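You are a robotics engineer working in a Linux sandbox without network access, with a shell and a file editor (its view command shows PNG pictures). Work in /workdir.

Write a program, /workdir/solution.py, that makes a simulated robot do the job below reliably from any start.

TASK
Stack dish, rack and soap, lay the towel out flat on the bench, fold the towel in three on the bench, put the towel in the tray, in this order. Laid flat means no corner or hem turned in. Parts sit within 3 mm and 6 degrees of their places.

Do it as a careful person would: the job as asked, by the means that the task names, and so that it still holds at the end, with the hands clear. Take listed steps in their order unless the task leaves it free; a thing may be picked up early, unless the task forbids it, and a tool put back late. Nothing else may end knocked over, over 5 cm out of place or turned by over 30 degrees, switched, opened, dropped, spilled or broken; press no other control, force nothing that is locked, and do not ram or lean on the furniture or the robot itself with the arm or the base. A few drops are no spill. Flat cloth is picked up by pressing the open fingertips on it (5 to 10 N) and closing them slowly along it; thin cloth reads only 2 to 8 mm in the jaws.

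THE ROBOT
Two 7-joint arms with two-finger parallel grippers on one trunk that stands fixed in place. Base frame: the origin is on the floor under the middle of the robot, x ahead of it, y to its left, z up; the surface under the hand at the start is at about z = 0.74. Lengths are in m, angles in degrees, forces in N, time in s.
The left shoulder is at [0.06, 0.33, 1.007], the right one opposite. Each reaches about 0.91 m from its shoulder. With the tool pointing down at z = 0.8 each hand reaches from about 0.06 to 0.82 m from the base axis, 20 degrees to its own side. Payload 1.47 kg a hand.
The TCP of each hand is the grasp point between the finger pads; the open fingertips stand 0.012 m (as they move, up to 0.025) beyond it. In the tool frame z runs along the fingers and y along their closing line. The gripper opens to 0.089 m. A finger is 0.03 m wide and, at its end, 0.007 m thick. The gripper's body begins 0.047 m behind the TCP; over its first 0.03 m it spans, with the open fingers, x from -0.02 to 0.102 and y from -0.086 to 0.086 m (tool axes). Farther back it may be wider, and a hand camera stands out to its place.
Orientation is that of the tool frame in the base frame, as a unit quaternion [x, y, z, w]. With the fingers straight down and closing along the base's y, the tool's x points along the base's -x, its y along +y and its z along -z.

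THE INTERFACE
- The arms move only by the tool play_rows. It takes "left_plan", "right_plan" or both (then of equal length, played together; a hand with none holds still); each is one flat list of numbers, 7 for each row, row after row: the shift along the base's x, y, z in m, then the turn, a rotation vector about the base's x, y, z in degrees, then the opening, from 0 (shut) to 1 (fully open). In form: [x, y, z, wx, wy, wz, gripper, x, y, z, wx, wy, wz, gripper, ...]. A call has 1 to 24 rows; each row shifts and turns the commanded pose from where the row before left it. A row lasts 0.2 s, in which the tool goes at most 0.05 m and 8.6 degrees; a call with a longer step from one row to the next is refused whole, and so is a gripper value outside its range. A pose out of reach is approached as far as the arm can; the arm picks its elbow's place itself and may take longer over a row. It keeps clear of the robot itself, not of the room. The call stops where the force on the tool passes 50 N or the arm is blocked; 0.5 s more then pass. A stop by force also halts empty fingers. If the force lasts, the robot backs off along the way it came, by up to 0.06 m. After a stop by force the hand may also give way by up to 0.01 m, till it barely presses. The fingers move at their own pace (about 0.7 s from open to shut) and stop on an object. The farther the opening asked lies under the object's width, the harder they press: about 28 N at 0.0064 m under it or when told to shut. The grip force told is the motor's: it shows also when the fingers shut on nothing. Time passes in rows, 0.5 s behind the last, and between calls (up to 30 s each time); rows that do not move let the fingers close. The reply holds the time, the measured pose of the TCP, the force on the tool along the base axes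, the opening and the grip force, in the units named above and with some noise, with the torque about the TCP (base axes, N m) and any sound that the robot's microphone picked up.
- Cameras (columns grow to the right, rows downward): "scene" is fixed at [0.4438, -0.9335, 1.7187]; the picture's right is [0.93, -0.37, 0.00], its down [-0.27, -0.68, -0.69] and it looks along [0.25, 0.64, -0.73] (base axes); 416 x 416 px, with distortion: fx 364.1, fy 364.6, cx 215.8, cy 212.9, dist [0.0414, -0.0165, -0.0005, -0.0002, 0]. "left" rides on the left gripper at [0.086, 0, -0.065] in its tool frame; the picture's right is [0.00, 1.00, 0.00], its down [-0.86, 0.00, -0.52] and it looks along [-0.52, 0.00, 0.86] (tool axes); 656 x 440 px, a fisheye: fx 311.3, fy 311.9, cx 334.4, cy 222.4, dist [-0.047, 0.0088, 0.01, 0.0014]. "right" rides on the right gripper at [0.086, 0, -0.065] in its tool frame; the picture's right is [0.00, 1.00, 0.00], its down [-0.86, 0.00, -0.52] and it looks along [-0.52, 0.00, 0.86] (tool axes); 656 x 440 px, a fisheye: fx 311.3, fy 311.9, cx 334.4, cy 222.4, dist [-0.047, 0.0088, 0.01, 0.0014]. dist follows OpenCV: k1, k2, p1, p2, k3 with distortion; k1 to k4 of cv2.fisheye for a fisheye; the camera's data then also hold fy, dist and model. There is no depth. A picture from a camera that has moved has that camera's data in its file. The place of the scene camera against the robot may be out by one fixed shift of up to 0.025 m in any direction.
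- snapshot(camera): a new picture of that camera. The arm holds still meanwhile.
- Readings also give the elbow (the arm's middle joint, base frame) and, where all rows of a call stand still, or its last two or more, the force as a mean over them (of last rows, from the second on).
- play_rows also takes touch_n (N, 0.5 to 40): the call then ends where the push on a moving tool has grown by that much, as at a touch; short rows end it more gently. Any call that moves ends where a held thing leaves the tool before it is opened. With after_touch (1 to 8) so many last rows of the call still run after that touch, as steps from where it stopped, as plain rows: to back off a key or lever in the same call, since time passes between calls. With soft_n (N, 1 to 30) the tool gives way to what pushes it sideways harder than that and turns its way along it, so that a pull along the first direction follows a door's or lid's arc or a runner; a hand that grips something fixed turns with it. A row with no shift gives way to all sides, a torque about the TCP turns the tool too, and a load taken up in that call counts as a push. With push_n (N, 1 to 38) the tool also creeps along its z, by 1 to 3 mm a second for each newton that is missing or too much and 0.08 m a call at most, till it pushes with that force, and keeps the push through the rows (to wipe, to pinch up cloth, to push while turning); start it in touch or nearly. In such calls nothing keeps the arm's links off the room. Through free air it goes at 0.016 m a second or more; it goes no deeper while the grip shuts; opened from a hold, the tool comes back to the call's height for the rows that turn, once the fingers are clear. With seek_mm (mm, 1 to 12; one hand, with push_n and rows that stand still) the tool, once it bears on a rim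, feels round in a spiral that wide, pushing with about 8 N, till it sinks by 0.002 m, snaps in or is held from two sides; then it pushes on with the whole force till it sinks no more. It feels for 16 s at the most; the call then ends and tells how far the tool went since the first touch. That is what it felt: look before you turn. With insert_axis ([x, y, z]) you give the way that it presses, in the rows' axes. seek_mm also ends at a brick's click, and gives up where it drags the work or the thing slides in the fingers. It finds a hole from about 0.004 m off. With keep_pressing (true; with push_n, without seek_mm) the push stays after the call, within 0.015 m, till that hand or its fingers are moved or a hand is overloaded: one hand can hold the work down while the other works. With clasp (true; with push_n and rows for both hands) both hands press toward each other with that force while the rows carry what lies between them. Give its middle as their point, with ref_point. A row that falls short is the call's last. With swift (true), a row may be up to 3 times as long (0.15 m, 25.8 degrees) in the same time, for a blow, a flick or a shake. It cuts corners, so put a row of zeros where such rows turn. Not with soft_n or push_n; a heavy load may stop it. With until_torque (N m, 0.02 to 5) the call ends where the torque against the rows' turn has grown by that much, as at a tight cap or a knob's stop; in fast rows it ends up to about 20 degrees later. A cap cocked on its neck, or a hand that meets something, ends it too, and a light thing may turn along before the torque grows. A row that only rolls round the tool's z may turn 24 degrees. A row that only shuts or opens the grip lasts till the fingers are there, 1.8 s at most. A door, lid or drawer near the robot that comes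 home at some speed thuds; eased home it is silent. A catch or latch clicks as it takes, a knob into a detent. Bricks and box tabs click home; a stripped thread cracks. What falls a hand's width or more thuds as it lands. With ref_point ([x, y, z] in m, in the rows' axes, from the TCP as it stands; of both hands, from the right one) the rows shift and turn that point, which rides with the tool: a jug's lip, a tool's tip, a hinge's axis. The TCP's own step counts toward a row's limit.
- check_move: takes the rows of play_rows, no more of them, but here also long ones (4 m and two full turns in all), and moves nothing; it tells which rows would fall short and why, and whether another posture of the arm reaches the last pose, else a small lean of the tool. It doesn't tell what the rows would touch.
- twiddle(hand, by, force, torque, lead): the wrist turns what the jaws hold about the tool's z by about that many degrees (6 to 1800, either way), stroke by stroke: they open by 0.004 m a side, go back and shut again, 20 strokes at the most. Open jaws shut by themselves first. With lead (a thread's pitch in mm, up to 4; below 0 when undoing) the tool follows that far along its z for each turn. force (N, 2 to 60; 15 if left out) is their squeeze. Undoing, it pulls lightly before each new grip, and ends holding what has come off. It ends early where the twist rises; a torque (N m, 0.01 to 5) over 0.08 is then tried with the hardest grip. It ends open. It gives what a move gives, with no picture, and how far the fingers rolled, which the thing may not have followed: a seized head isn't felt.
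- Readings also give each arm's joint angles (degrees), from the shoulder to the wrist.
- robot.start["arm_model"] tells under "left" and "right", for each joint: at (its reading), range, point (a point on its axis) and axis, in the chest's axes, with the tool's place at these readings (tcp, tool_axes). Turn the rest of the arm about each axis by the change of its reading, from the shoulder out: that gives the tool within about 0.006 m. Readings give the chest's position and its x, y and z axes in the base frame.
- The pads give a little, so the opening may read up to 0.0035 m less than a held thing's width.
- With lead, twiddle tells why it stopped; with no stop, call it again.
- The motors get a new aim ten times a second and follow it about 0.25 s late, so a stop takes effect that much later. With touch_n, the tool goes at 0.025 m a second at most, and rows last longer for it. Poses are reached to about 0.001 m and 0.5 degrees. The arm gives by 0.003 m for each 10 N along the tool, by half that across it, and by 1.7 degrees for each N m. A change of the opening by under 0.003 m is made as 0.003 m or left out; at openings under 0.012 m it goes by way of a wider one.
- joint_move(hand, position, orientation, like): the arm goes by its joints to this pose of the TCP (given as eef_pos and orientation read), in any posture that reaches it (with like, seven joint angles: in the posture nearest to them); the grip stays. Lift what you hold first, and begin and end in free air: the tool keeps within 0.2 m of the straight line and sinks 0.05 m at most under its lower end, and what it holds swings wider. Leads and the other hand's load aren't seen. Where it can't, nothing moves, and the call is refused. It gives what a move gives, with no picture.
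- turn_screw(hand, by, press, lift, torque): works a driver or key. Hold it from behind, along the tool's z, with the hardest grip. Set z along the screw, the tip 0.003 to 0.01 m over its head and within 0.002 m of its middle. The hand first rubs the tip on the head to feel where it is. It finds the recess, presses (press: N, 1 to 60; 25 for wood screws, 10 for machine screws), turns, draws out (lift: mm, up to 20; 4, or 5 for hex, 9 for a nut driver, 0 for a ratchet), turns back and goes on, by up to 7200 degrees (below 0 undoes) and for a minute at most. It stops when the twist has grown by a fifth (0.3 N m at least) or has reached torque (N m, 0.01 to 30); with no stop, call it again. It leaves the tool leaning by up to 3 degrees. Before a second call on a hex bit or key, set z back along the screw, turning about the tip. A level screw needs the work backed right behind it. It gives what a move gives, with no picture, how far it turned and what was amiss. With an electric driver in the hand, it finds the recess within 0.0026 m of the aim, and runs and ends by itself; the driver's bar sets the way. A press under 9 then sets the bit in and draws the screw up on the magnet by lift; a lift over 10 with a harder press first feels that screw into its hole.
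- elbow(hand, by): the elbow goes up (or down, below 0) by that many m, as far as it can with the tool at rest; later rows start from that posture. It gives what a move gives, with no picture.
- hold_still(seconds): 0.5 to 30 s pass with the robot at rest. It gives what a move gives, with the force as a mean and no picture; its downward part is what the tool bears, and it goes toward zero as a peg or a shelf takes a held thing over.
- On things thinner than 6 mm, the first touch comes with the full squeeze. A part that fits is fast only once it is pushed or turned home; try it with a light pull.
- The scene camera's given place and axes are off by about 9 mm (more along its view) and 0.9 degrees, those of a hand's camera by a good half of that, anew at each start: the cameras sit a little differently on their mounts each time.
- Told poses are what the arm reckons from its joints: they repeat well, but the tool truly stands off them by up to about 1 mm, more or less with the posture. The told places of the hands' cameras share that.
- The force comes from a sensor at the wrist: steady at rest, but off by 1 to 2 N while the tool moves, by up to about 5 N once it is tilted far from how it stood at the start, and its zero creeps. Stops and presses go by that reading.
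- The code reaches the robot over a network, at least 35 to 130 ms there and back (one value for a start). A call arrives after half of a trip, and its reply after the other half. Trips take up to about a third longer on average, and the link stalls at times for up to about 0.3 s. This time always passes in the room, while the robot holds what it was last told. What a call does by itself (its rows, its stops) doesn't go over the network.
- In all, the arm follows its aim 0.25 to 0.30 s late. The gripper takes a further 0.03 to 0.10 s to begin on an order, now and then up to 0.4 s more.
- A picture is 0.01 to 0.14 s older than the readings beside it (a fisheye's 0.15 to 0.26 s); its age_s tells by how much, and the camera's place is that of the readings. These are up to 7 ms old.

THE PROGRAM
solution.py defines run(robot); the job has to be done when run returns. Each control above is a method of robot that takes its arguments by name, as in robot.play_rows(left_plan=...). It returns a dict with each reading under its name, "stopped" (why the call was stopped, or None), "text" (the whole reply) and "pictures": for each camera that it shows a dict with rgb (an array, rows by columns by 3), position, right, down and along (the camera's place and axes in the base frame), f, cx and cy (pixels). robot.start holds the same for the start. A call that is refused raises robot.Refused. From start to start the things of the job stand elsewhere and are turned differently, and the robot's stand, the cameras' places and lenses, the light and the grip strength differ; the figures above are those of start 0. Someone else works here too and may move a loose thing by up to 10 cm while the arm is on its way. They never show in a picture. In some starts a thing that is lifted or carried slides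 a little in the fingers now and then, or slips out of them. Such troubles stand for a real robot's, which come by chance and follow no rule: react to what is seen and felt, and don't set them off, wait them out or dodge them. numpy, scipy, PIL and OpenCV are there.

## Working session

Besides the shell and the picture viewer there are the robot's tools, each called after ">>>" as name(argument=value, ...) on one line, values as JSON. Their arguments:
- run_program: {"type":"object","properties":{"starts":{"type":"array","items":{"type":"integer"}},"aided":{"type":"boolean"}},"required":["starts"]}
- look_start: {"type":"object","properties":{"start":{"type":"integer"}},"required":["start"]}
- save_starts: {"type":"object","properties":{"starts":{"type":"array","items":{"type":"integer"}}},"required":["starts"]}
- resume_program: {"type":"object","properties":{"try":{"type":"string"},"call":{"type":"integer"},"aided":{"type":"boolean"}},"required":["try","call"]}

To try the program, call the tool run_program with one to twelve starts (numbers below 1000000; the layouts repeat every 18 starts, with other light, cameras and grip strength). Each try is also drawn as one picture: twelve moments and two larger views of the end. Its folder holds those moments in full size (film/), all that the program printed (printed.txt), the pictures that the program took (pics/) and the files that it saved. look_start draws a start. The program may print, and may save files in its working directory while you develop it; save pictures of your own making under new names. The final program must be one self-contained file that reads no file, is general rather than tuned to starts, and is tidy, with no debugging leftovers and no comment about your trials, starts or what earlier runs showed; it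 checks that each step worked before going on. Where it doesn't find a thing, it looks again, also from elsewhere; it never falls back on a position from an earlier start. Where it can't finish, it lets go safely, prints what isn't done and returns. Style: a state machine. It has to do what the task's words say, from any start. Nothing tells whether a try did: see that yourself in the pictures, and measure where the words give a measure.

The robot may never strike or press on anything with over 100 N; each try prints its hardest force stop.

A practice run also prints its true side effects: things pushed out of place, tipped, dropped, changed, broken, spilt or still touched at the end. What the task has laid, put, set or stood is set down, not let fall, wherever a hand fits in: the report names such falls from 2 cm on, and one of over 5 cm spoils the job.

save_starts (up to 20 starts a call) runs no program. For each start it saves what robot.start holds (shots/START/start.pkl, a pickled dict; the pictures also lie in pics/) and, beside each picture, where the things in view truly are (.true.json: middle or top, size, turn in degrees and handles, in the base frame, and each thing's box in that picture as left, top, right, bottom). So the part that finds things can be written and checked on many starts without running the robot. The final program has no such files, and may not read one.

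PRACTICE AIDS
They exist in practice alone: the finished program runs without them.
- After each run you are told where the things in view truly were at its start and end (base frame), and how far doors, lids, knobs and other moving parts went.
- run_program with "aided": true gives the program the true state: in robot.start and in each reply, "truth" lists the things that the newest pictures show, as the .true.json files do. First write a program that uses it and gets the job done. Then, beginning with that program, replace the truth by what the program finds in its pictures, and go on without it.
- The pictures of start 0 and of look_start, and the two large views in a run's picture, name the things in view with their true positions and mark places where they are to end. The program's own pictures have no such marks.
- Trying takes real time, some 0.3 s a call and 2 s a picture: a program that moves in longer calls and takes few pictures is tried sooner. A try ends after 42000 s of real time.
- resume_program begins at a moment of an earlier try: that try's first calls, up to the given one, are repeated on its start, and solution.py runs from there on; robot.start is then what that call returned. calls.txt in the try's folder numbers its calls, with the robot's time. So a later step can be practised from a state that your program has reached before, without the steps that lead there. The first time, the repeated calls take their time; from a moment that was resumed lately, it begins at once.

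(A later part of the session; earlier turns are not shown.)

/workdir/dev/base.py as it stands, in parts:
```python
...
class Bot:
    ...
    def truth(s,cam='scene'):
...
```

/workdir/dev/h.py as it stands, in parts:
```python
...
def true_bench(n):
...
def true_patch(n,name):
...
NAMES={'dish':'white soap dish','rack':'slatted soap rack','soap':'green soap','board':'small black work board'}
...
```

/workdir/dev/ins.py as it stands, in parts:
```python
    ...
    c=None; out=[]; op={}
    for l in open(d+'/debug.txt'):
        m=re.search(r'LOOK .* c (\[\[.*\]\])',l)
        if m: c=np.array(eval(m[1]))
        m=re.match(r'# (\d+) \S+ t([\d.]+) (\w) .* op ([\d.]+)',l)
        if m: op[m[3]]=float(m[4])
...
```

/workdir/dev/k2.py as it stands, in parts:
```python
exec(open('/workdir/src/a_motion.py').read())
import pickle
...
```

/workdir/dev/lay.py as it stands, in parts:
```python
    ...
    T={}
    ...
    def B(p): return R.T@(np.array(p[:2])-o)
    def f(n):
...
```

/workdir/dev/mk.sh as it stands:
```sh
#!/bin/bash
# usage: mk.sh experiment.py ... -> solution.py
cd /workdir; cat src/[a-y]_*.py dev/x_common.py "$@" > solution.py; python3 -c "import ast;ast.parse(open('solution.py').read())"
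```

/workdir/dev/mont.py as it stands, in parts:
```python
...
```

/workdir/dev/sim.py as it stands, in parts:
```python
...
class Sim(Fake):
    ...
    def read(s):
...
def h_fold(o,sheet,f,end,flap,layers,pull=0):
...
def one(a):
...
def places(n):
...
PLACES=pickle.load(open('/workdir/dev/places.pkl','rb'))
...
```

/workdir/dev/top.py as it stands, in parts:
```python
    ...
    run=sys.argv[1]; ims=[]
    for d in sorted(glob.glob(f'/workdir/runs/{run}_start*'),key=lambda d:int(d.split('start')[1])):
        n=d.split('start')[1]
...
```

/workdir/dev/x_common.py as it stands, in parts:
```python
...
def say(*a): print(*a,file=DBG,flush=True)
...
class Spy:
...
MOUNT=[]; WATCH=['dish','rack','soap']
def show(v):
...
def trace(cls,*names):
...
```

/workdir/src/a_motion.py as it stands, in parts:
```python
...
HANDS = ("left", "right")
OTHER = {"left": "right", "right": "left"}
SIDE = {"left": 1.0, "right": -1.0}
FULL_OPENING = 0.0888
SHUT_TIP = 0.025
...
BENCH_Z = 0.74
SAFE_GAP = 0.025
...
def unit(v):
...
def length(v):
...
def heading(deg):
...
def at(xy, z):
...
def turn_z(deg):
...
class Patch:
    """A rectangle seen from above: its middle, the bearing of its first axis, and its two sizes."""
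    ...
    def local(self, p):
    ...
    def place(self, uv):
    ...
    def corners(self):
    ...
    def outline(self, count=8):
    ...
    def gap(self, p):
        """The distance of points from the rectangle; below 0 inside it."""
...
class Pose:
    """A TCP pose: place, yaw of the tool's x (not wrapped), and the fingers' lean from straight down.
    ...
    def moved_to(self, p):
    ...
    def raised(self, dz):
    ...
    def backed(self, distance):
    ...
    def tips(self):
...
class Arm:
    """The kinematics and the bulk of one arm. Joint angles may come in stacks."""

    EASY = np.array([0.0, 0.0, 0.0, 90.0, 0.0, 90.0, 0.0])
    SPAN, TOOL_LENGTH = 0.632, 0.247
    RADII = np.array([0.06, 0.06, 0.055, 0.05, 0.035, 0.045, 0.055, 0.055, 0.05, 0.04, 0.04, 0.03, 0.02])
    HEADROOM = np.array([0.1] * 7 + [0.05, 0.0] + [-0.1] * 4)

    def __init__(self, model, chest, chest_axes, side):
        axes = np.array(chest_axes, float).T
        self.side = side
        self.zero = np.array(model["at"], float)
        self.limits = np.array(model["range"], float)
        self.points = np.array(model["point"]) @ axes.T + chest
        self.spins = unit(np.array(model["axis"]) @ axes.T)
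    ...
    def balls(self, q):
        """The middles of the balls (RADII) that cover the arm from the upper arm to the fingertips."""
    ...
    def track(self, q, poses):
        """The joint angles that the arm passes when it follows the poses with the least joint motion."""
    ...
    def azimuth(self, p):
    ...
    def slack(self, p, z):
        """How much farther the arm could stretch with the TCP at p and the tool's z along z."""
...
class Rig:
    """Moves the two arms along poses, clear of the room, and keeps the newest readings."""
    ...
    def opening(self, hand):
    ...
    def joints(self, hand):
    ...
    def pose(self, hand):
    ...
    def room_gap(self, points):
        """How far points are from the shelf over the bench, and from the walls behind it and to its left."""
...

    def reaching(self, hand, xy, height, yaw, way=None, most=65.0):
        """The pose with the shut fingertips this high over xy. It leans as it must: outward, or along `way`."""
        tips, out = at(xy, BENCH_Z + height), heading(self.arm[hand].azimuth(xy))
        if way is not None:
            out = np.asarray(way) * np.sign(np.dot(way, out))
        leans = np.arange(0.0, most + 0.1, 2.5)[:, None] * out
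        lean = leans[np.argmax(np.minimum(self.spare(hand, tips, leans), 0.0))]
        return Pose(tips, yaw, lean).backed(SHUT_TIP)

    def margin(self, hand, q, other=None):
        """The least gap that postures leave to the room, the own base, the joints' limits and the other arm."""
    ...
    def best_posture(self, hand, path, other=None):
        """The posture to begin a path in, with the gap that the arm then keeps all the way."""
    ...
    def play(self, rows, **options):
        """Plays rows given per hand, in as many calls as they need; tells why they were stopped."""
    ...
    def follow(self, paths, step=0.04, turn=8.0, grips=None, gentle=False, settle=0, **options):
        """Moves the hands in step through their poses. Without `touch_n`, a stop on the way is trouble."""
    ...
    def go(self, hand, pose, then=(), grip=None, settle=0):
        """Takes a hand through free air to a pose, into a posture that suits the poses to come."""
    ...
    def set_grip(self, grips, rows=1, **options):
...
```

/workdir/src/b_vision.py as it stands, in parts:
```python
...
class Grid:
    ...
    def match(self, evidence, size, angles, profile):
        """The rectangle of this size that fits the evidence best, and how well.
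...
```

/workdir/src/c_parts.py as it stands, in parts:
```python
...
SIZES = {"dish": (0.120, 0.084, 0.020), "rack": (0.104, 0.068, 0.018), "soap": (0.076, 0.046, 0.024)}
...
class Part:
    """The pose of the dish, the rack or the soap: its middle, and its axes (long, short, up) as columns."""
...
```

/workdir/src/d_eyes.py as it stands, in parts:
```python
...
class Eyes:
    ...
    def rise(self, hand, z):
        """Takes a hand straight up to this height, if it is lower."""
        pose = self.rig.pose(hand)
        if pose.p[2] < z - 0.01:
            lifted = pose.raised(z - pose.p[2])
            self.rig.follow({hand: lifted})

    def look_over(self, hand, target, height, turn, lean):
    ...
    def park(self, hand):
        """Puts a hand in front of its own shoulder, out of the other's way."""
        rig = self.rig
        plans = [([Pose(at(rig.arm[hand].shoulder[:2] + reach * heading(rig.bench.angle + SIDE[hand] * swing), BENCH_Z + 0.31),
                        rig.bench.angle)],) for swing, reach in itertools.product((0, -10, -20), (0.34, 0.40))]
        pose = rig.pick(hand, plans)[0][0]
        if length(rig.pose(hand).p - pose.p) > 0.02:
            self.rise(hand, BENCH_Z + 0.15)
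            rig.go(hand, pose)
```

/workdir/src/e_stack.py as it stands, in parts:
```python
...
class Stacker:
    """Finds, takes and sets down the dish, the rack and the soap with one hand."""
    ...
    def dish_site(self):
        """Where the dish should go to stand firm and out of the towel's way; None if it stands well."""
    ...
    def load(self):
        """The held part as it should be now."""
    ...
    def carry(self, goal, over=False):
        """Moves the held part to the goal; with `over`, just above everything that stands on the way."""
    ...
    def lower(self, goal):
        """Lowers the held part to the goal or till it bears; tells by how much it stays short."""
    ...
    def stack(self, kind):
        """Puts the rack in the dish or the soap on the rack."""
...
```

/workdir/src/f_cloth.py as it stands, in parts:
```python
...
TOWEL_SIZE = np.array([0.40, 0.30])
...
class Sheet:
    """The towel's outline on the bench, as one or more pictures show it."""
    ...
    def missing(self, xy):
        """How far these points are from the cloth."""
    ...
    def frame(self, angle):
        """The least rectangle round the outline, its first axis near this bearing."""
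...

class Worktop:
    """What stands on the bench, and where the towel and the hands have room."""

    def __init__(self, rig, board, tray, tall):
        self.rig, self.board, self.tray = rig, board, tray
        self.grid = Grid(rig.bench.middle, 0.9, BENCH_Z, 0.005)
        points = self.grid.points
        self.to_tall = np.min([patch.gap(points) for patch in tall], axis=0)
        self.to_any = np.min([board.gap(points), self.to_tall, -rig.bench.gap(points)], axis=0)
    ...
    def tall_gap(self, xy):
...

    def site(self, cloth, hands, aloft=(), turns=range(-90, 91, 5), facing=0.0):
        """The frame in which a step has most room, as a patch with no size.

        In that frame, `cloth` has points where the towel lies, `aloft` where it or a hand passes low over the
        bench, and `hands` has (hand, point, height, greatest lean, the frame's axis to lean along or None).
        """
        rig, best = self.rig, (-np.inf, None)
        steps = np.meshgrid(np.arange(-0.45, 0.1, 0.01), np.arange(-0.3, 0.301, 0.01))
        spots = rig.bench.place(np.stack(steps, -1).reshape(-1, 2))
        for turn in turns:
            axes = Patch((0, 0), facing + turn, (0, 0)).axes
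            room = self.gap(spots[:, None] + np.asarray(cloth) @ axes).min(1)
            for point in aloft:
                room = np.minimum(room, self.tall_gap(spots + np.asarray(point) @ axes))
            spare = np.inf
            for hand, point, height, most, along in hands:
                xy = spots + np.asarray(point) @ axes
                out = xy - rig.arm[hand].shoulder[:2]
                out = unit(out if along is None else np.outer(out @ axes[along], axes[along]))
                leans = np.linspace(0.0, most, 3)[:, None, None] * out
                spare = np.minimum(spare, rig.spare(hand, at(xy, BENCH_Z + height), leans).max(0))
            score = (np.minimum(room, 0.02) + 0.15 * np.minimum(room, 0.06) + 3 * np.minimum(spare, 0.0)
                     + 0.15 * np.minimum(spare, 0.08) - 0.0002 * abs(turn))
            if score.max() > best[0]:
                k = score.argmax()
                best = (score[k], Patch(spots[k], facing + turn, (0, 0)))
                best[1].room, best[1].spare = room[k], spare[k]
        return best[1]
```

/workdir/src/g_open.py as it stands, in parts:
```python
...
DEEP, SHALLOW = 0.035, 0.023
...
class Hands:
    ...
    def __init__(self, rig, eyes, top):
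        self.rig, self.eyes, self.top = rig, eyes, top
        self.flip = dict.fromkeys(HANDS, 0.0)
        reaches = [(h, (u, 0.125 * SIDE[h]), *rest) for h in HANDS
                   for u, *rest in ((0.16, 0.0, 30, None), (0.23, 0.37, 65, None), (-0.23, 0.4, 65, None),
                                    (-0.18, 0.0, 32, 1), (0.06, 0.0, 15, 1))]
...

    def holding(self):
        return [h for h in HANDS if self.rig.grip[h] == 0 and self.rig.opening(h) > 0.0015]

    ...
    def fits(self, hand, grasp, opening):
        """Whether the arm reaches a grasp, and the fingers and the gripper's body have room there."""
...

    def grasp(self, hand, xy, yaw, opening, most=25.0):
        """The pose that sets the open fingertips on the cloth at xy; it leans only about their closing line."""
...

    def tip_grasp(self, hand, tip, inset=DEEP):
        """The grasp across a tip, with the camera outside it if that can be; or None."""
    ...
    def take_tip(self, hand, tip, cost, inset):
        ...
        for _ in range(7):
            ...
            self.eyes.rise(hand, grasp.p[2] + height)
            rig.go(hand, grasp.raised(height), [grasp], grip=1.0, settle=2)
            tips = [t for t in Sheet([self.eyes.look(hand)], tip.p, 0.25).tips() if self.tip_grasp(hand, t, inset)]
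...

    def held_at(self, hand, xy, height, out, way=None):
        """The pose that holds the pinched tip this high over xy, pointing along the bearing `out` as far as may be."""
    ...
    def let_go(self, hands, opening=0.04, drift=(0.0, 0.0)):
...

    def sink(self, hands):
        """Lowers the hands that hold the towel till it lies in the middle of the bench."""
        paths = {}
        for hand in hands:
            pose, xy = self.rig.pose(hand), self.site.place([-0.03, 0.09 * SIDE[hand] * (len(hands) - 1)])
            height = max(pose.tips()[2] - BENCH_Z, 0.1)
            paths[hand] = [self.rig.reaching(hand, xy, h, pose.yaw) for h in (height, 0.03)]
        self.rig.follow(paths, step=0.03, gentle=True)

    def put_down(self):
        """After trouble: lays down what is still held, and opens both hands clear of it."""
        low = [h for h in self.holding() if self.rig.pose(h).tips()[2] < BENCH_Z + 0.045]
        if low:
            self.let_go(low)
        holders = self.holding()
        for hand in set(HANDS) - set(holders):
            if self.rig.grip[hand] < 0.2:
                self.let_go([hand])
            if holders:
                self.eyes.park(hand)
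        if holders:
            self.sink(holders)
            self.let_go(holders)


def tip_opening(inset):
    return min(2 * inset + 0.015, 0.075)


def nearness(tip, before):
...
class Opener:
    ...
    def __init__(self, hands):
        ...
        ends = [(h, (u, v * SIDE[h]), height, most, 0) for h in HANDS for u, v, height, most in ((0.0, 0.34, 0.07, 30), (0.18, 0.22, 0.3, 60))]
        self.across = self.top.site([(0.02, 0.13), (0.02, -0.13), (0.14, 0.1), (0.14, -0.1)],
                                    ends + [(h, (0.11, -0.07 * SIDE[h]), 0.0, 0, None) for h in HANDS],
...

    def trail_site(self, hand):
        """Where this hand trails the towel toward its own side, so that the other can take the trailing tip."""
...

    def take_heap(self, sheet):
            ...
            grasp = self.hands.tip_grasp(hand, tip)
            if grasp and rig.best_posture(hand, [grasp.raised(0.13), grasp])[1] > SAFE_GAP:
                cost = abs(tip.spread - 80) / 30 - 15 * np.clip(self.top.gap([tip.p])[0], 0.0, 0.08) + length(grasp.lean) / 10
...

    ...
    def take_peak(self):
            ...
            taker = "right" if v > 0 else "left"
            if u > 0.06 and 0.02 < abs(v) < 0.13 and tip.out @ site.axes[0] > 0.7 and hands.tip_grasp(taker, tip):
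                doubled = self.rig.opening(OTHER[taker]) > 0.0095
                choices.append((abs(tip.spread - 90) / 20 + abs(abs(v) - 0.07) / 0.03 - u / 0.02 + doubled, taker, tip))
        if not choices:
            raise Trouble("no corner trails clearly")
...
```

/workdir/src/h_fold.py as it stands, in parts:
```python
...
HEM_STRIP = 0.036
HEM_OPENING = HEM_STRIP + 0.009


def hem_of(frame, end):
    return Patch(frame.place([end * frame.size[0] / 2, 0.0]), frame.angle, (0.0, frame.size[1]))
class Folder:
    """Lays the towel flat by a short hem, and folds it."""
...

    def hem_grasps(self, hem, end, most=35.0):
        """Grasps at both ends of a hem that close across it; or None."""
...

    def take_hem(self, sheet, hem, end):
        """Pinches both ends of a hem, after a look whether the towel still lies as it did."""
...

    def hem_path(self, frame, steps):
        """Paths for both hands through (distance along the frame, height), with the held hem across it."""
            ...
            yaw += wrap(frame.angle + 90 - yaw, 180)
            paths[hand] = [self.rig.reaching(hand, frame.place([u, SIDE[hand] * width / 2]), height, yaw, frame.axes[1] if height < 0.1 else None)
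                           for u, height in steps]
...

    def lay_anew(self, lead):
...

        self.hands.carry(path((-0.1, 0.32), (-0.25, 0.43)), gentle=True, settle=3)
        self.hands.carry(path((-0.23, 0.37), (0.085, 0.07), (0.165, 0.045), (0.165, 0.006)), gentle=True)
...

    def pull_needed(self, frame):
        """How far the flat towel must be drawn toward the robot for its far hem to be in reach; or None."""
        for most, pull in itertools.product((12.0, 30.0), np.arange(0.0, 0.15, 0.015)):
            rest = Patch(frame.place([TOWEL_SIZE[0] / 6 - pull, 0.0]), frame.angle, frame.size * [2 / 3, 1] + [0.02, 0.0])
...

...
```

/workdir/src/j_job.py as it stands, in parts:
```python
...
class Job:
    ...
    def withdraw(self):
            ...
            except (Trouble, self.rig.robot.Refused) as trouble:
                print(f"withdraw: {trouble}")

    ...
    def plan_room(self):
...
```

```bash
cd /workdir; cat > dev/simv.py <<'E'
__name__='x'; exec(open('/workdir/dev/sim.py').read())
for nm in ('play_rows','joint_move'):
    def w(f,nm):
        def g(s,**k):
            r=f(s,**k)
            if s.tag in sys.argv[3:]:
                for h in ([k['hand']] if 'hand' in k else [h for h in HANDS if h+'_plan' in k]):
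                    s.g.now=r; p=s.g.pose(h); print(s.tag,nm[:4],h[0],p.p,'y%.0f'%p.yaw,p.lean.round(),s.q[h].round().astype(int),'m%.0f'%(1000*s.g.margin(h,s.q[h],s.q[OTHER[h]])))
            return r
        return g
    setattr(Sim,nm,w(getattr(Sim,nm),nm))
print(one((int(sys.argv[1]),int(sys.argv[2]))))
E
python3 dev/simv.py 14 2 lay_anew take_hem | sed -n '17,36p'; python3 - <<'E'
exec(open('/workdir/dev/h.py').read())
P=pickle.load(open('/workdir/dev/places.pkl','rb'))
for n in (3,2,16):
    b=true_bench(n); t,B,C=P[n]; print(n,'bench',b.middle,b.angle,'front',b.corners()[[0,3]].ravel(),'tray',t.middle,t.angle,'board',B.middle,B.angle,B.size,'towel',truth(n)['towel']['centre'],[(c.middle,c.size) for c in C])
E
```

```text
lay_anew play r [ 0.401 -0.134  0.771] y-90 [-0.  0.] [ 32   8  -2 145   1  27 120] m104
lay_anew play l [0.376 0.106 0.771] y-90 [-0.  0.] [  3   9  31 146 -10  27 -47] m104
lay_anew play r [ 0.376 -0.134  0.771] y-90 [-0.  0.] [ 33   5  -1 149   0  25 122] m104
lay_anew play l [0.376 0.106 0.851] y-90 [-0.  0.] [  2  -6  34 144   5  42 -59] m104
lay_anew play r [ 0.376 -0.134  0.851] y-90 [-0.  0.] [ 33  -8  -1 147   0  41 122] m104
take_hem play l [0.749 0.126 0.842] y-91 [ -0. -17.] [  1  60  23  51  -3  67 -78] m110
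take_hem play r [ 0.743 -0.152  0.841] y-91 [0. 0.] [ 26  63 -29  45  26  77  97] m162
take_hem play l [0.748 0.113 0.799] y-91 [ -0. -17.] [  2  64  22  51  -3  63 -78] m117
take_hem play r [ 0.743 -0.152  0.796] y-91 [0. 0.] [ 27  65 -28  49  27  71  96] m136
take_hem play l [0.748 0.105 0.775] y-91 [ -0. -17.] [  3  67  22  51  -3  61 -78] m98
take_hem play r [ 0.743 -0.152  0.771] y-91 [0. 0.] [ 27  67 -28  49  27  69  96] m111
take_hem play l [0.726 0.106 0.775] y-91 [ -0. -17.] [  1  60  23  64  -3  55 -78] m98
take_hem play r [ 0.721 -0.151  0.771] y-91 [0. 0.] [ 31  60 -28  63  28  63  94] m111
take_hem play l [0.726 0.106 0.795] y-91 [ -0. -17.] [  0  58  23  64  -3  57 -77] m108
take_hem play r [ 0.721 -0.151  0.791] y-91 [0. 0.] [ 31  59 -29  62  27  65  94] m131
lay_anew play l [0.505 0.11  1.041] y-90 [-0. -3.] [ -2   3  28 102   1  74 -65] m99
lay_anew play r [ 0.504 -0.141  1.041] y-90 [0. 0.] [ 63   1 -40 104   1  75 113] m116
lay_anew play l [0.316 0.111 1.195] y-90 [-0.  0.] [  1 -25  26 100  11 103 -62] m91
lay_anew play r [ 0.316 -0.139  1.195] y-90 [0. 0.] [ 68 -27 -20 103  -9 103 138] m113
lay_anew play l [0.731 0.111 0.771] y-90 [-0.  0.] [  9  65  20  50 -20  67 -64] m111
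3 bench [0.689 0.444] 31.0 front [ 0.655 -0.276  0.037  0.752] tray [0.713 0.081] 18.4 board [0.31  0.669] 21.0 [0.28 0.15] towel [0.562, 0.381, 0.765] [(array([1.096, 0.185]), array([0.312, 0.281]))]
2 bench [0.749 0.095] 12.0 front [ 0.482 -0.575  0.233  0.599] tray [ 0.621 -0.239] 15.6 board [0.452 0.394] 11.0 [0.28 0.15] towel [0.575, 0.139, 0.767] [(array([ 1.049, -0.278]), array([0.312, 0.29 ]))]
16 bench [ 0.667 -0.029] -1.0 front [ 0.257 -0.622  0.278  0.578] tray [ 0.474 -0.289] -10.6 board [0.455 0.312] 16.0 [0.28 0.15] towel [0.457, 0.017, 0.765] [(array([ 0.865, -0.458]), array([0.334, 0.291]))]
```

View /workdir/shots/3/pics/000_scene.png

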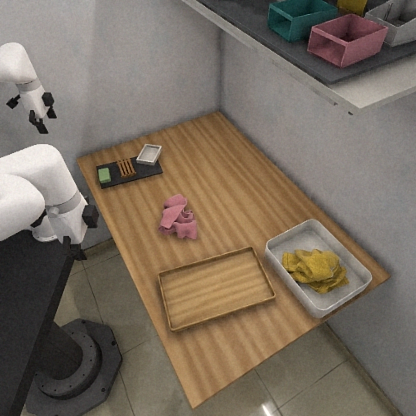

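```bash
cd /workdir; cat > dev/sub.py <<'E'
def sub(path,a,b,count=1):
    path='/workdir/'+path; s=open(path).read(); assert a in s,(path,a[:70]); open(path,'w').write(s.replace(a,b,count))
def swap(path,a,b,new):
    """replaces from marker a up to marker b"""
    path='/workdir/'+path; s=open(path).read(); i=s.index(a); j=s.index(b,i+1) if b else len(s); open(path,'w').write(s[:i]+new+s[j:])
E
python3 - <<'E'
exec(open('/workdir/dev/sub.py').read())
sub('src/a_motion.py','[0.05, 0.0] + [-0.1] * 4)','[0.05, 0.0, -0.025, -0.025, -0.02, -0.1])')
sub('src/a_motion.py','way=None, most=65.0):','way=None, most=65.0, room=0.0):')
sub('src/a_motion.py','''self.spare(hand, tips, leans), 0.0))]
        return Pose(tips, yaw, lean).backed(SHUT_TIP)
''','''self.spare(hand, tips, leans), room))]
        return Pose(tips, yaw, lean).backed(SHUT_TIP)

    def above(self, hand, dz, pose=None):
        """A pose (by default the hand's own) raised, and drawn in as far as the arm's reach asks."""
        arm, pose = self.arm[hand], (pose or self.pose(hand)).raised(dz)
        short = min(arm.slack(pose.p, pose.axes[:, 2]), 0.0)
        return pose.moved_to(pose.p + at(short * heading(arm.azimuth(pose.p)), 0.0))
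''')
sub('src/d_eyes.py','''        """Takes a hand straight up to this height, if it is lower."""
        pose = self.rig.pose(hand)
        if pose.p[2] < z - 0.01:
            lifted = pose.raised(z - pose.p[2])
            self.rig.follow({hand: lifted})
''','''        """Takes a hand up to this height, if it is lower."""
        way = z - self.rig.pose(hand).p[2]
        if way > 0.01:
            self.rig.follow({hand: self.rig.above(hand, way)})
''')
swap('src/f_cloth.py','    def site(',None,'''    def site(self, cloth, hands, wishes=(), aloft=(), turns=range(-90, 91, 5), facing=0.0):
        """The frame in which a step has most room, as a patch with no size.

        In that frame, `cloth` has points where the towel lies, `aloft` where it or a hand passes low over the
        bench, and `hands` has (hand, point, height, greatest lean, the frame's axis to lean along or None).
        `wishes` are like `hands`, but the step can do without them.
        """
        rig, best = self.rig, (-np.inf, None)
        steps = np.meshgrid(np.arange(-0.45, 0.1, 0.01), np.arange(-0.3, 0.301, 0.01))
        spots = rig.bench.place(np.stack(steps, -1).reshape(-1, 2))

        def spare(axes, hand, point, height, most, along):
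            xy = spots + np.asarray(point) @ axes
            out = xy - rig.arm[hand].shoulder[:2]
            out = unit(out if along is None else np.outer(out @ axes[along], axes[along]))
            return rig.spare(hand, at(xy, BENCH_Z + height), np.linspace(0.0, most, 3)[:, None, None] * out).max(0)

        for turn in turns:
            axes = Patch((0, 0), facing + turn, (0, 0)).axes
            room = self.gap(spots[:, None] + np.asarray(cloth) @ axes).min(1)
            for point in aloft:
                room = np.minimum(room, self.tall_gap(spots + np.asarray(point) @ axes))
            reach = np.min([spare(axes, *hand) for hand in hands], axis=0)
            score = (np.minimum(room, 0.02) + 0.15 * np.minimum(room, 0.06) + 3 * np.minimum(reach, 0.0)
                     + 0.15 * np.minimum(reach, 0.06) - 0.0002 * abs(turn)
                     + sum(0.1 * np.minimum(spare(axes, *wish), 0.02) for wish in wishes))
            if score.max() > best[0]:
                k = score.argmax()
                best = (score[k], Patch(spots[k], facing + turn, (0, 0)))
                best[1].room, best[1].spare = room[k], reach[k]
        return best[1]
''')
swap('src/g_open.py','        reaches = [(h, (u, 0.125','    def holding','''        low, high = ([(h, (u, 0.125 * SIDE[h]), *rest) for h in HANDS for u in ends]
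                     for ends, *rest in (((-0.2, 0.175), 0.0, 35, 1), ((-0.26, 0.235), 0.41, 65, None)))
        laid = [(h, (0.175, 0.125 * SIDE[h]), 0.0, 35, None) for h in HANDS]
        self.site = top.site(Patch((-0.012, 0), 0, TOWEL_SIZE).outline(4), low[::2] + laid + high, wishes=low[1::2])
        self.heap_site = top.site([0.13 * heading(angle) for angle in range(0, 360, 45)],
                                  [(h, (0.0, 0.1 * SIDE[h]), 0.03, 10, None) for h in HANDS], turns=[0], facing=self.site.angle / 2)

''')
sub('src/g_open.py','''        rig = self.rig
        rig.play(dict.fromkeys(hands, [np.r_[np.divide(drift, 4), np.zeros(4), opening / FULL_OPENING * k / 4] for k in range(1, 5)]))
        rig.follow({h: rig.pose(h).raised(0.08) for h in hands}, step=0.02)
''','''        """Opens the fingers, none of them going any lower, and lifts them off the cloth."""
        rig = self.rig
        shifts = {h: at(drift, abs(rig.pose(h).axes[2, 1]) * opening / 2) for h in hands}
        rig.play({h: [np.r_[shifts[h] / 4, np.zeros(3), opening / FULL_OPENING * k / 4] for k in range(1, 5)] for h in hands})
        rig.follow({h: rig.above(h, 0.08) for h in hands}, step=0.02)
''')
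swap('src/g_open.py','    def sink(','def tip_opening','''    def sink(self, hands):
        """Lowers the hands that hold the towel till it lies on a free part of the bench."""
        paths = {}
        for hand in hands:
            pose, xy = self.rig.pose(hand), self.heap_site.place([0.0, 0.1 * SIDE[hand] * (len(hands) - 1)])
            height = np.clip(pose.tips()[2] - BENCH_Z, 0.1, 0.42)
            paths[hand] = [self.held_at(hand, xy, h, pose.yaw + self.flip[hand]) for h in (height, 0.03)]
        self.rig.follow(paths, step=0.03, gentle=True)

    def put_down(self):
        """After trouble: lays down what is still held, and opens both hands clear of it."""
        rig = self.rig
        for hand in HANDS:
            if rig.grip[hand] < 0.2 and (hand not in self.holding() or rig.pose(hand).tips()[2] < BENCH_Z + 0.045):
                self.let_go([hand])
        if len(self.holding()) == 2:
            try:
                self.sink(HANDS)
            except Trouble:
                rig.set_grip({"right": 0.5})
        holders = self.holding()
        if len(holders) == 1:
            self.eyes.park(OTHER[holders[0]])
            self.sink(holders)
        if holders:
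            self.let_go(holders)


''')
sub('src/g_open.py','rig.go(hand, grasp.raised(height), [grasp]','rig.go(hand, rig.above(hand, height, grasp), [grasp]')
sub('src/g_open.py','[grasp.raised(0.13), grasp]','[rig.above(hand, 0.13, grasp), grasp]')
sub('src/g_open.py','''            if u > 0.06 and 0.02 < abs(v) < 0.13 and tip.out @ site.axes[0] > 0.7 and hands.tip_grasp(taker, tip):
                doubled = self.rig.opening(OTHER[taker]) > 0.0095
                choices.append((abs(tip.spread - 90) / 20 + abs(abs(v) - 0.07) / 0.03 - u / 0.02 + doubled, taker, tip))
''','''            grasp = hands.tip_grasp(taker, tip, SHALLOW)
            if u > 0.06 and 0.02 < abs(v) < 0.13 and tip.out @ site.axes[0] > 0.7 and grasp:
                doubled = self.rig.opening(OTHER[taker]) > 0.0095
                cost = abs(tip.spread - 90) / 20 + abs(abs(v) - 0.07) / 0.03 - u / 0.02 + doubled + length(grasp.lean) / 10
                choices.append((cost, taker, tip))
''')
sub('src/g_open.py','def grasp(self, hand, xy, yaw, opening, most=25.0)','def grasp(self, hand, xy, yaw, opening, most=30.0)')
sub('src/h_fold.py','height, yaw, frame.axes[1] if height < 0.1 else None)','height, yaw, room=0.02 * (height < 0.1))')
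sub('src/h_fold.py','(-0.25, 0.43)), gentle','(-0.245, 0.41)), gentle')
sub('src/h_fold.py','def hem_grasps(self, hem, end, most=35.0)','def hem_grasps(self, hem, end, most=42.0)')
sub('src/h_fold.py','product((12.0, 30.0)','product((12.0, 38.0)')
E
export OMP_NUM_THREADS=1 OPENBLAS_NUM_THREADS=1; timeout 560 python3 dev/sim.py 2;  python3 dev/sim.py 0,1,3,4 3
```

```text
0/2 [ 0.56 -0.02] a0 r38 s62 N F N fold0 fold0 lay-r t340 hand_over:12
1/2 [0.52 0.05] a0 r60 s50 N F N fold0 fold0 lay-r t303 
2/2 [0.6  0.11] a0 r21 s41 N F N F fold9 fold0 lay-r t348 
3/2 [0.57 0.43] a-35 r22 s20 [take_corners/take_peak: no corner trails clearly] [take_corners/take_peak: no corner trails clearly] [take_corners/take_peak: no corner trails clearly] t807 hand_over:14
4/2 [ 0.55 -0.08] a0 r63 s55 N F N fold2 fold0 lay-r t339 
5/2 [ 0.5  -0.02] a0 r64 s53 [take_lowest_tip/: no corner comes to hang lowest] N F N fold0 fold0 lay-r t477 
6/2 [ 0.53 -0.07] a0 r56 s48 N F N fold0 fold0 lay-r t347 
7/2 [ 0.54 -0.08] a0 r60 s52 N F N fold0 fold0 lay-r t328 
8/2 [ 0.5  -0.05] a0 r58 s36 N F N fold0 fold0 lay-r t331 
9/2 [ 0.55 -0.  ] a5 r55 s62 N F N fold0 fold0 lay-r t344 hand_over:5
10/2 [0.56 0.02] a0 r60 s49 N F N fold0 fold0 lay-r t307 
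11/2 [ 0.57 -0.01] a0 r60 s46 N F N fold0 fold0 lay-r t375 
12/2 [ 0.52 -0.02] a-5 r49 s58 N F N fold0 fold0 lay-r t300 
13/2 [0.57 0.06] a0 r33 s61 N F N fold3 fold0 lay-r t305 
14/2 [ 0.57 -0.  ] a0 r40 s63 N F N fold0 fold0 lay-r t342 
15/2 [ 0.55 -0.12] a0 r47 s41 N F N fold4 fold0 lay-r t304 
16/2 [0.52 0.03] a0 r34 s62 N F N fold0 fold0 lay-r t336 
17/2 [0.54 0.05] a5 r38 s60 N F N fold2 fold0 lay-r t334 
3/0 [0.57 0.43] a-35 r22 s20 [take_lowest_tip/: no corner comes to hang lowest] [take_corners/take_peak: no corner trails clearly] [take_corners/take_peak: no corner trails clearly] t687 
3/1 [0.57 0.43] a-35 r22 s20 [take_corners/take_peak: no corner trails clearly] [take_corners/take_peak: no corner trails clearly] N F F F F F F F F F t927 hand_over:11
3/3 [0.57 0.43] a-35 r22 s20 N F F F F F F F F F F F F F F F F F F F F F F t926 lay_anew:13
3/4 [0.57 0.43] a-35 r22 s20 [take_corners/take_peak: no corner trails clearly] [pick_up/take_heap: the towel shows no tip within reach] [pick_up/take_heap: the towel shows no tip within reach] t126 
```

```bash
cd /workdir; cat > dev/s4.py <<'E'
__name__='x'; exec(open('/workdir/dev/sim.py').read())
def build(n):
    global ROBOT,JOB
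    ROBOT=Sim(n); JOB=J=Job(ROBOT); J.rig.bench=true_bench(n); J.tray,board,J.clutter=PLACES[n]
    J.stacker=Stacker(J.rig,J.eyes,'left',board); J.stacker.parts={k:Part(k,truth(n)[NAMES[k]]['centre'],turn_z(true_patch(n,NAMES[k]).angle+(90 if truth(n)[NAMES[k]]['size'][0]<truth(n)[NAMES[k]]['size'][1] else 0))) for k in SIZES}
    J.stacker.parts['dish']=J.stacker.dish_site() or J.stacker.parts['dish']; J.plan_room(); return J
for n in map(int,sys.argv[1:]):
    J=build(n); g=J.rig; H=J.hands
    for k,s in (('flat',H.site),('heap',H.heap_site),('across',J.opener.across),*J.opener.trails.items()): print(n,k,s.middle,'a%.0f r%.3f s%.3f'%(s.angle,s.room,s.spare))
    for end in (-1,1):
        hem=hem_of(Patch(H.site.place([-0.012,0]),H.site.angle,TOWEL_SIZE),end)
        for h in HANDS:
            o=[]
            for t in (-90,90):
                xy=hem.place([-end*0.0135,SIDE[h]*0.125]); G=H.grasp(h,xy,hem.angle+t,HEM_OPENING,42)
                o.append('t%d l%.0f fit%d sp%.0f g%.0f'%(t,length(G.lean),H.fits(h,G,HEM_OPENING),1000*g.spare(h,G.tips(),G.lean),1000*g.best_posture(h,[G.backed(0.07),G])[1]))
            print(end,h,xy,*o)
E
python3 dev/s4.py 3
```

```text
3 flat [0.569 0.43 ] a-35 r0.022 s0.020
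3 heap [0.514 0.327] a-18 r0.060 s0.050
3 across [ 0.504 -0.005] a25 r-0.008 s0.035
3 left [0.495 0.106] a90 r0.022 s0.002
3 right [0.444 0.308] a-50 r0.031 s0.061
-1 left [0.478 0.646] t-90 l0 fit0 sp183 g64 t90 l0 fit0 sp183 g86
-1 right [0.335 0.442] t-90 l30 fit0 sp7 g-2 t90 l30 fit1 sp7 g60
1 left [0.784 0.433] t-90 l8 fit1 sp0 g87 t90 l8 fit1 sp0 g87
1 right [0.64  0.228] t-90 l25 fit1 sp7 g60 t90 l25 fit1 sp7 g73
```

```bash
cd /workdir; python3 - <<'E'
exec(open('/workdir/dev/sub.py').read())
sub('src/f_cloth.py','''            score = (np.minimum(room, 0.02) + 0.15 * np.minimum(room, 0.06) + 3 * np.minimum(reach, 0.0)
                     + 0.15 * np.minimum(reach, 0.06) - 0.0002 * abs(turn)
                     + sum(0.1 * np.minimum(spare(axes, *wish), 0.02) for wish in wishes))
''','''            granted = sum(np.clip(spare(axes, *wish), -0.04, 0.025) for wish in wishes)
            score = (np.minimum(room, 0.02) + 0.15 * np.minimum(room, 0.06) + 3 * np.minimum(reach, 0.0)
                     + 0.15 * np.minimum(reach, 0.06) + 0.2 * granted - 0.0002 * abs(turn))
''')
sub('src/g_open.py','TOWEL_SIZE).outline(4)','TOWEL_SIZE).outline(12)')
swap('src/g_open.py','        self.across = self.top.site(','    def trail_site','''        self.across = self.top.site(Patch((0.09, 0.0), 0, (0.13, 0.24)).outline(), ends,
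                                    wishes=[(h, (0.11, -0.07 * SIDE[h]), 0.0, 0, None) for h in HANDS],
                                    aloft=[(u, v) for u in (0.0, 0.1) for v in (-0.17, 0.17)], turns=range(-40, 41, 5))

''')
E
python3 dev/s4.py 3; python3 dev/s4.py 0 2 13 15 16| grep -E 'flat|across'
```

```text
3 flat [0.574 0.422] a-40 r0.017 s0.003
3 heap [0.514 0.327] a-20 r0.060 s0.051
3 across [0.476 0.351] a0 r0.061 s0.092
3 left [0.495 0.106] a90 r0.022 s0.002
3 right [0.444 0.308] a-50 r0.031 s0.061
-1 left [0.502 0.645] t-90 l0 fit0 sp165 g65 t90 l0 fit0 sp165 g86
-1 right [0.342 0.453] t-90 l35 fit0 sp4 g-35 t90 l35 fit1 sp4 g57
1 left [0.788 0.405] t-90 l8 fit1 sp1 g87 t90 l8 fit1 sp1 g87
1 right [0.627 0.214] t-90 l20 fit1 sp9 g61 t90 l20 fit1 sp9 g86
0 flat [ 0.562 -0.015] a0 r0.038 s0.062
0 across [ 0.449 -0.058] a0 r0.061 s0.138
2 flat [0.557 0.085] a-75 r0.030 s0.069
2 across [0.422 0.046] a0 r0.063 s0.117
13 flat [0.566 0.029] a0 r0.023 s0.066
13 across [ 0.439 -0.014] a0 r0.061 s0.122
15 flat [ 0.547 -0.106] a0 r0.047 s0.041
15 across [ 0.314 -0.17 ] a0 r0.066 s0.101
16 flat [0.508 0.024] a0 r0.025 s0.061
16 across [ 0.497 -0.006] a0 r0.062 s0.111
```

```bash
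cd /workdir; python3 - <<'E'
exec(open('/workdir/dev/sub.py').read())
sub('src/f_cloth.py','+ 0.2 * granted - 0.0002 * abs(turn))','+ 0.2 * granted - 0.0004 * abs(turn) - 0.01 * length(spots - HANDY_SPOT))')
sub('src/f_cloth.py','''class Worktop:''','''HANDY_SPOT = (0.45, 0.0)


class Worktop:''')
sub('src/g_open.py','''        self.site = top.site(Patch((-0.012, 0), 0, TOWEL_SIZE).outline(12), low[::2] + laid + high, wishes=low[1::2])
''','''        cloth = np.r_[Patch((-0.012, 0), 0, TOWEL_SIZE).outline(12), [(-0.225, 0.12), (-0.225, -0.12)]]
        self.site = top.site(cloth, low[::2] + laid + high, wishes=low[1::2])
''')
swap('src/h_fold.py','        rig = self.rig\n        width = min(hem.size','    def take_hem','''        rig = self.rig
        for inset, (turns, least) in itertools.product((0.025, 0.045), HEM_HOLDS):
            width = min(hem.size[1], TOWEL_SIZE[1]) - 2 * inset
            spots = {h: hem.place([-end * (HEM_STRIP - HEM_OPENING / 2), SIDE[h] * width / 2]) for h in HANDS}
            grasps = {h: self.hands.grasp(h, spots[h], hem.angle + turn, HEM_OPENING, most) for h, turn in zip(HANDS, turns)}
            if width > least and all(abs(grasp.yaw - rig.arm[h].azimuth(spots[h])) < 158 and self.hands.fits(h, grasp, HEM_OPENING)
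                                     and rig.best_posture(h, [grasp.backed(0.07), grasp])[1] > SAFE_GAP for h, grasp in grasps.items()):
                return grasps
        return None

''')
sub('src/h_fold.py','HEM_OPENING = HEM_STRIP + 0.009\n','''HEM_OPENING = HEM_STRIP + 0.009
# The sides to which the two hands' cameras point along a hem, and how far apart the hands must then be.
HEM_HOLDS = (((-90, -90), 0.2), ((90, -90), 0.135), ((90, 90), 0.2), ((-90, 90), 0.24))
''')
E
export OMP_NUM_THREADS=1 OPENBLAS_NUM_THREADS=1; python3 dev/s4.py 3;  python3 dev/sim.py 0,1,2,3,4,5 3; python3 dev/sim.py 4 | cut -c1-200
```

```text
3 flat [0.6   0.437] a-35 r0.018 s0.004
3 heap [0.514 0.327] a-18 r0.060 s0.050
3 across [0.428 0.334] a0 r0.060 s0.134
3 left [0.495 0.106] a90 r0.022 s0.002
3 right [0.444 0.308] a-50 r0.031 s0.061
-1 left [0.509 0.653] t-90 l0 fit1 sp155 g71 t90 l0 fit1 sp155 g86
-1 right [0.366 0.449] t-90 l35 fit0 sp5 g7 t90 l35 fit1 sp5 g52
1 left [0.814 0.439] t-90 l20 fit1 sp4 g68 t90 l20 fit1 sp4 g86
1 right [0.671 0.235] t-90 l32 fit0 sp3 g46 t90 l32 fit1 sp3 g49
3/0 [0.6  0.44] a-35 r18 s4 [take_lowest_tip/: no corner comes to hang lowest] [smooth/lay_anew: the right arm has no room for a move] [smooth/lay_anew: the right arm has no room for a move] t337 
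3/1 [0.6  0.44] a-35 r18 s4 [smooth/lay_anew: the right arm has no room for a move] [smooth/lay_anew: the right arm has no room for a move] [smooth/lay_anew: the right arm has no room for a move] t201 
3/2 [0.6  0.44] a-35 r18 s4 [smooth/lay_anew: the right arm has no room for a move] [smooth/lay_anew: the right arm has no room for a move] [smooth/lay_anew: the right arm has no room for a move] t235 
3/3 [0.6  0.44] a-35 r18 s4 [smooth/lay_anew: the right arm has no room for a move] [smooth/lay_anew: the right arm has no room for a move] [smooth/lay_anew: the right arm has no room for a move] t464 hang:4 hand_over:-10
3/4 [0.6  0.44] a-35 r18 s4 [smooth/lay_anew: the right arm has no room for a move] [smooth/lay_anew: the right arm has no room for a move] [smooth/lay_anew: the right arm has no room for a move] t235 
3/5 [0.6  0.44] a-35 r18 s4 [smooth/lay_anew: the right arm has no room for a move] [smooth/lay_anew: the right arm has no room for a move] [smooth/lay_anew: the right arm has no room for a move] t202 
0/4 [ 0.56 -0.01] a0 r27 s61 N F fold0 fold0 lay-r t265 
1/4 [0.52 0.07] a0 r59 s43 N F fold0 fold0 lay-r t299 
2/4 [0.6  0.06] a10 r21 s26 N F fold10 fold0 lay-r t265 
3/4 [0.6  0.44] a-35 r18 s4 [smooth/lay_anew: the right arm has no room for a move] [smooth/lay_anew: the right arm has no room for a move] [smooth/lay_anew: the right arm has no room for a move] t235
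4/4 [ 0.55 -0.07] a0 r51 s54 [take_lowest_tip/: no corner comes to hang lowest] N F fold2 fold0 lay-r t462 
5/4 [ 0.5  -0.02] a0 r53 s53 N F fold0 fold0 lay-r t339 
6/4 [ 0.54 -0.09] a0 r63 s43 N F fold0 fold0 lay-r t318 
7/4 [ 0.55 -0.08] a0 r59 s44 N F fold0 fold0 lay-r t271 
8/4 [ 0.5  -0.05] a0 r58 s36 N F fold0 fold0 lay-r t366 
9/4 [ 0.56 -0.  ] a0 r47 s44 N F fold0 fold0 lay-r t304 
10/4 [0.55 0.04] a0 r39 s58 N F fold0 fold0 lay-r t269 
11/4 [0.56 0.01] a0 r39 s55 N F fold2 fold0 lay-r t343 
12/4 [ 0.52 -0.02] a-5 r43 s58 N F fold0 fold0 lay-r t297 
13/4 [0.57 0.06] a0 r24 s61 N F fold2 fold0 lay-r t274 
14/4 [0.57 0.02] a0 r29 s65 N F fold2 fold0 lay-r t272 
15/4 [ 0.55 -0.11] a0 r39 s41 N F fold3 fold0 lay-r t332 
16/4 [0.52 0.02] a0 r23 s68 N F fold0 fold0 lay-r t265 
17/4 [0.55 0.07] a0 r39 s38 N F fold0 fold0 lay-r t305 
```

```bash
cd /workdir; cat > dev/why.py <<'E'
__name__='x'; exec(open('/workdir/dev/sim.py').read())
_mr=Rig.make_room
def mr(s,hand,poses):
    try: _mr(s,hand,poses)
    except Trouble:
        arm=s.arm[hand]; Q=arm.track(s.joints(hand),poses); m=s.margin(hand,Q)
        for k in sorted({0,len(Q)-1,int(m.argmin()),*range(0,len(Q),5)}):
            b=arm.balls(Q[k]); fl=b[:,2]-BENCH_Z-arm.HEADROOM-arm.RADII; rg=s.room_gap(b)-arm.RADII
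            print(k,poses[k].p,'y%.0f'%poses[k].yaw,poses[k].lean.round(),Q[k].round().astype(int),'m%.0f floor%d:%.0f room%d:%.0f slack%.0f'%(1000*m[k],fl.argmin(),1000*fl.min(),rg.argmin(),1000*rg.min(),1000*arm.slack(poses[k].p,poses[k].axes[:,2])))
        sys.exit()
Rig.make_room=mr
print(one((int(sys.argv[1]),int(sys.argv[2]))))
E
python3 dev/why.py 3 1
```

```text
0 [0.715 0.205 1.162] y55 [46. 38.] [ 33  46  13  49 -16  25  -8] m161 floor0:209 room11:161 slack1
5 [0.667 0.241 1.081] y55 [39. 35.] [ 36  44  12  61 -17  24  -2] m212 floor0:212 room11:218 slack19
10 [0.58  0.303 0.978] y55 [31. 35.] [ 44  46   9  70 -18  18   8] m199 floor6:199 room11:315 slack39
15 [0.493 0.365 0.876] y55 [23. 35.] [ 52  55   8  68 -18  16  15] m115 floor6:115 room11:417 slack34
20 [0.391 0.435 0.803] y55 [19. 43.] [ 63  67   4  63 -17   3  24] m22 floor6:22 room10:405 slack24
23 [0.388 0.436 0.761] y55 [21. 48.] [ 66  73  -1  61 -16  -8  28] m-42 floor6:-42 room10:405 slack21
```

```bash
cd /workdir; python3 - <<'E'
exec(open('/workdir/dev/sub.py').read())
sub('src/a_motion.py','np.arange(0.0, most + 0.1, 2.5)','np.arange(0.0, min(most, 38 + 150 * height) + 0.1, 2.5)')
sub('src/h_fold.py','def hem_grasps(self, hem, end, most=42.0)','def hem_grasps(self, hem, end, most=38.0)')
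E
export OMP_NUM_THREADS=1 OPENBLAS_NUM_THREADS=1;  python3 dev/sim.py 0,1,2,3,4,5 3 | cut -c1-250
```

```text
3/0 [0.6  0.44] a-35 r18 s4 [take_lowest_tip/: no corner comes to hang lowest] N fold0 fold0 lay-l t400 
3/1 [0.6  0.44] a-35 r18 s4 N N fold2 fold0 lay-l t380 
3/2 [0.6  0.44] a-35 r18 s4 N F N fold0 fold0 lay-l t345 
3/3 [0.6  0.44] a-35 r18 s4 N fold0 fold0 lay-l t595 hang:4 hand_over:-10
3/4 [0.6  0.44] a-35 r18 s4 N F F fold0 fold0 lay-l t346 
3/5 [0.6  0.44] a-35 r18 s4 N F N F fold0 fold0 lay-l t357 
```

```bash
cd /workdir; cat > dev/g0.py <<'E'
WATCH[:]=['dish','rack','soap','towel','tray']
trace(Stacker,'survey','search','relocate','recheck','dish_site','take','sight','lower','let_go','put_back','stack','inspect','off_the_rim')
trace(Sheet,'strays_from','edge','hem')
trace(Hands,'overlook','take_tip','pinch','let_go','put_down')
trace(Opener,'take_heap','hang','trail','hand_over','trail_peaks','take_peak')
trace(Folder,'spread','lay_out','take_hem','lay_anew','pull_needed','fold')
trace(Carrier,'take','lay')
def _state(n):
    f=getattr(Job,n)
    def g(s):
        say('STATE',n)
        try: r=f(s)
        except (Trouble,s.rig.robot.Refused) as e: say('FAIL',n,e); raise
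        if n=='plan_room': say('SITES',show([s.hands.site,s.opener.across,*s.opener.trails.values()]),s.eyes.mount)
        return r
    g.__name__=n; setattr(Job,n,g)
for _n in [k for k in vars(Job) if k[0]!='_' and k!='run']: _state(_n)
_hl=hanging_length
def hanging_length(*a):
    r=_hl(*a); say('DROP',r); return r
_ft=find_tray
def find_tray(*a):
    r=_ft(*a); say('TRAY',show(r)); return r
_lf=Sheet.looks_folded; BEFORE={}
def _looks(s,f,folds):
    r=_lf(s,f,folds); t=next((t for t in SPY[0].truth or [] if t['name']=='towel'),None); more=''
    if t and folds and folds-1 in BEFORE:
        c=np.array(t['own_corners']); u=f.size[0]/2+f.local(c)[:,0]*np.sign(f.axes[0]@BEFORE[0][0].axes[0])*(1 if folds==1 else -1)
        more=' short '+','.join('%d'%(1000*(BEFORE[folds-1][0].size[0]-f.size[0]-u[k])) for k in (BEFORE[0][1][:2] if folds==1 else BEFORE[0][1][2:]))
    if r and t: BEFORE[folds]=(f,np.argsort(f.local(np.array(t['own_corners']))[:,0]))
    say('RESULT','%d%s %s %dx%d f%.0f d%.0f%s'%(folds,'+' if r else '-',t['lies_open'] if t else '',*(1000*f.size),1000*s.area/f.size.prod(),1000*s.missing(f.outline()).max(),more)); return r
Sheet.looks_folded=_looks; SPY=[]
@guarded
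def run(robot):
    SPY.append(Spy(robot)); J=Job(SPY[0]); MOUNT.append(J.eyes.mount); globals()['print']=lambda *a:say('PRINT',*a); J.run()
E
cat > dev/g1.py <<'E'
COUNT=[0]
def _fold(self, sheet, frame, end, flap, layers, pull=0.0):
    g,H=self.rig,self.hands; v=(int(SPY[0].start['left_eef_pos'][0]*1e4)+COUNT[0])%4; COUNT[0]+=1; say('VARIANT','R%d'%v)
    hem = hem_of(frame, end); fwd=-end*frame.axes[0]
    self.take_hem(sheet, hem, end)
    start, travel, rest = end * (pull - HEM_STRIP), 2 * (flap - HEM_STRIP), 0.004 + 0.0075 * layers+(0,0.015,0.008,0.008)[v]
    if pull: H.carry(self.hem_path(hem, [(start, 0.02)]), step=0.02, gentle=True)
    arc = ((0.05, 0.028), (0.275, 0.073), (0.5, 0.088), (0.75, 0.065), (0.92, rest + 0.012), (1.0, rest))
    P=self.hem_path(hem, [(start - end * share * travel, height) for share, height in arc])
    if v==2: P={h:[Pose(p.tips(),p.yaw,p.lean-a*fwd).backed(SHUT_TIP) for p,a in zip(P[h],(0,8,18,28,33,33))] for h in HANDS}
    H.carry(P, step=0.025)
    if v==1: H.let_go(HANDS,0.05,0.05*fwd)
    elif v==3:
        g.set_grip(dict.fromkeys(HANDS,0.03/FULL_OPENING),3)
        g.follow({h:[g.pose(h).moved_to(g.pose(h).p+at(0.055*fwd,dz)) for dz in (0.0,0.08)] for h in HANDS},step=0.015)
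    else: H.let_go(HANDS, 0.031)
Folder.fold=_fold; trace(Folder,'fold')
_cf=Job.check_first_fold
def check_first_fold(s):
    r=_cf(s)
    return s.check_flat if COUNT[0]<3 and s.rig.now['clock']<520 else r
Job.check_first_fold=check_first_fold
MOST_SECONDS=760
E
cat > dev/rep.py <<'E'
"""rep.py RUN [starts]: compact log"""
import sys,glob,re
run=sys.argv[1]; SHORT=dict(look_round='',set_dish='D',set_rack='R',set_soap='S',find_parts='find',pick_up='HEAP',take_corners='PEAK',carry='CARRY',fold='FOLD',check_stack='END')
for d in sorted(glob.glob(f'/workdir/runs/{run}_start*'),key=lambda d:int(d.split('start')[1])):
    n=d.split('start')[1]
    if len(sys.argv)>2 and n not in sys.argv[2:]: continue
    out=[]; t=0; op={}; call=0
    for l in open(d+'/debug.txt'):
        l=l.strip(); w=l.split()
        m=re.match(r'# (\d+) \S+ t([\d.]+) (\w) .* op ([\d.]+)',l)
        if m: call=m[1]; t=float(m[2]); op[m[3]]=float(m[4])
        if l.startswith('DROP'): out.append('d%.0f'%(100*float(w[1])))
        elif l.startswith('FAIL'): out.append('[#%s %s]'%(call,' '.join(w[2:])[:90]))
        elif l.startswith('< pinch'): out.append(('p' if 'True' in l else 'MISS')+'%d/%d'%tuple(round(1000*op.get(h,0)) if op.get(h,1)<0.03 else 0 for h in 'lr'))
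        elif l.startswith('< spread'): out.append('sp%.0f'%(100*float(w[2])))
        elif l.startswith('STATE plan_room'): out.append('@%d'%t)
        elif l.startswith('STATE') and SHORT.get(w[1]): out.append(SHORT[w[1]])
        elif l.startswith('> take_hem') and out[-1][0]=='{': out.append('HEM'+'nf'[w[-1]=='1'])
        elif l.startswith('> lay_anew'): out.append('>'+'nf'[w[-1]=='1'])
        elif l.startswith('VARIANT'): out.append(w[1])
        elif l.startswith('RESULT'): out.append('{%s}'%l[7:].replace(' 0.',' .'))
        elif l.startswith('PRINT') and w[1] in('Done.','Not','withdraw:'): out.append(l[6:60])
        elif 'Error' in l or 'REFUSED' in l or ('stopped' in l.lower() and l[0]=='#' and 'touch_n' not in l and 'held thing' not in l): out.append('!!'+l[:30]+l[-90:])
    print(n+('(%d)'%(int(n)%18) if int(n)>17 else ''),' '.join(out),'t%d'%t)
E
dev/mk.sh dev/g0.py dev/g1.py
```

```text
(no output)
```

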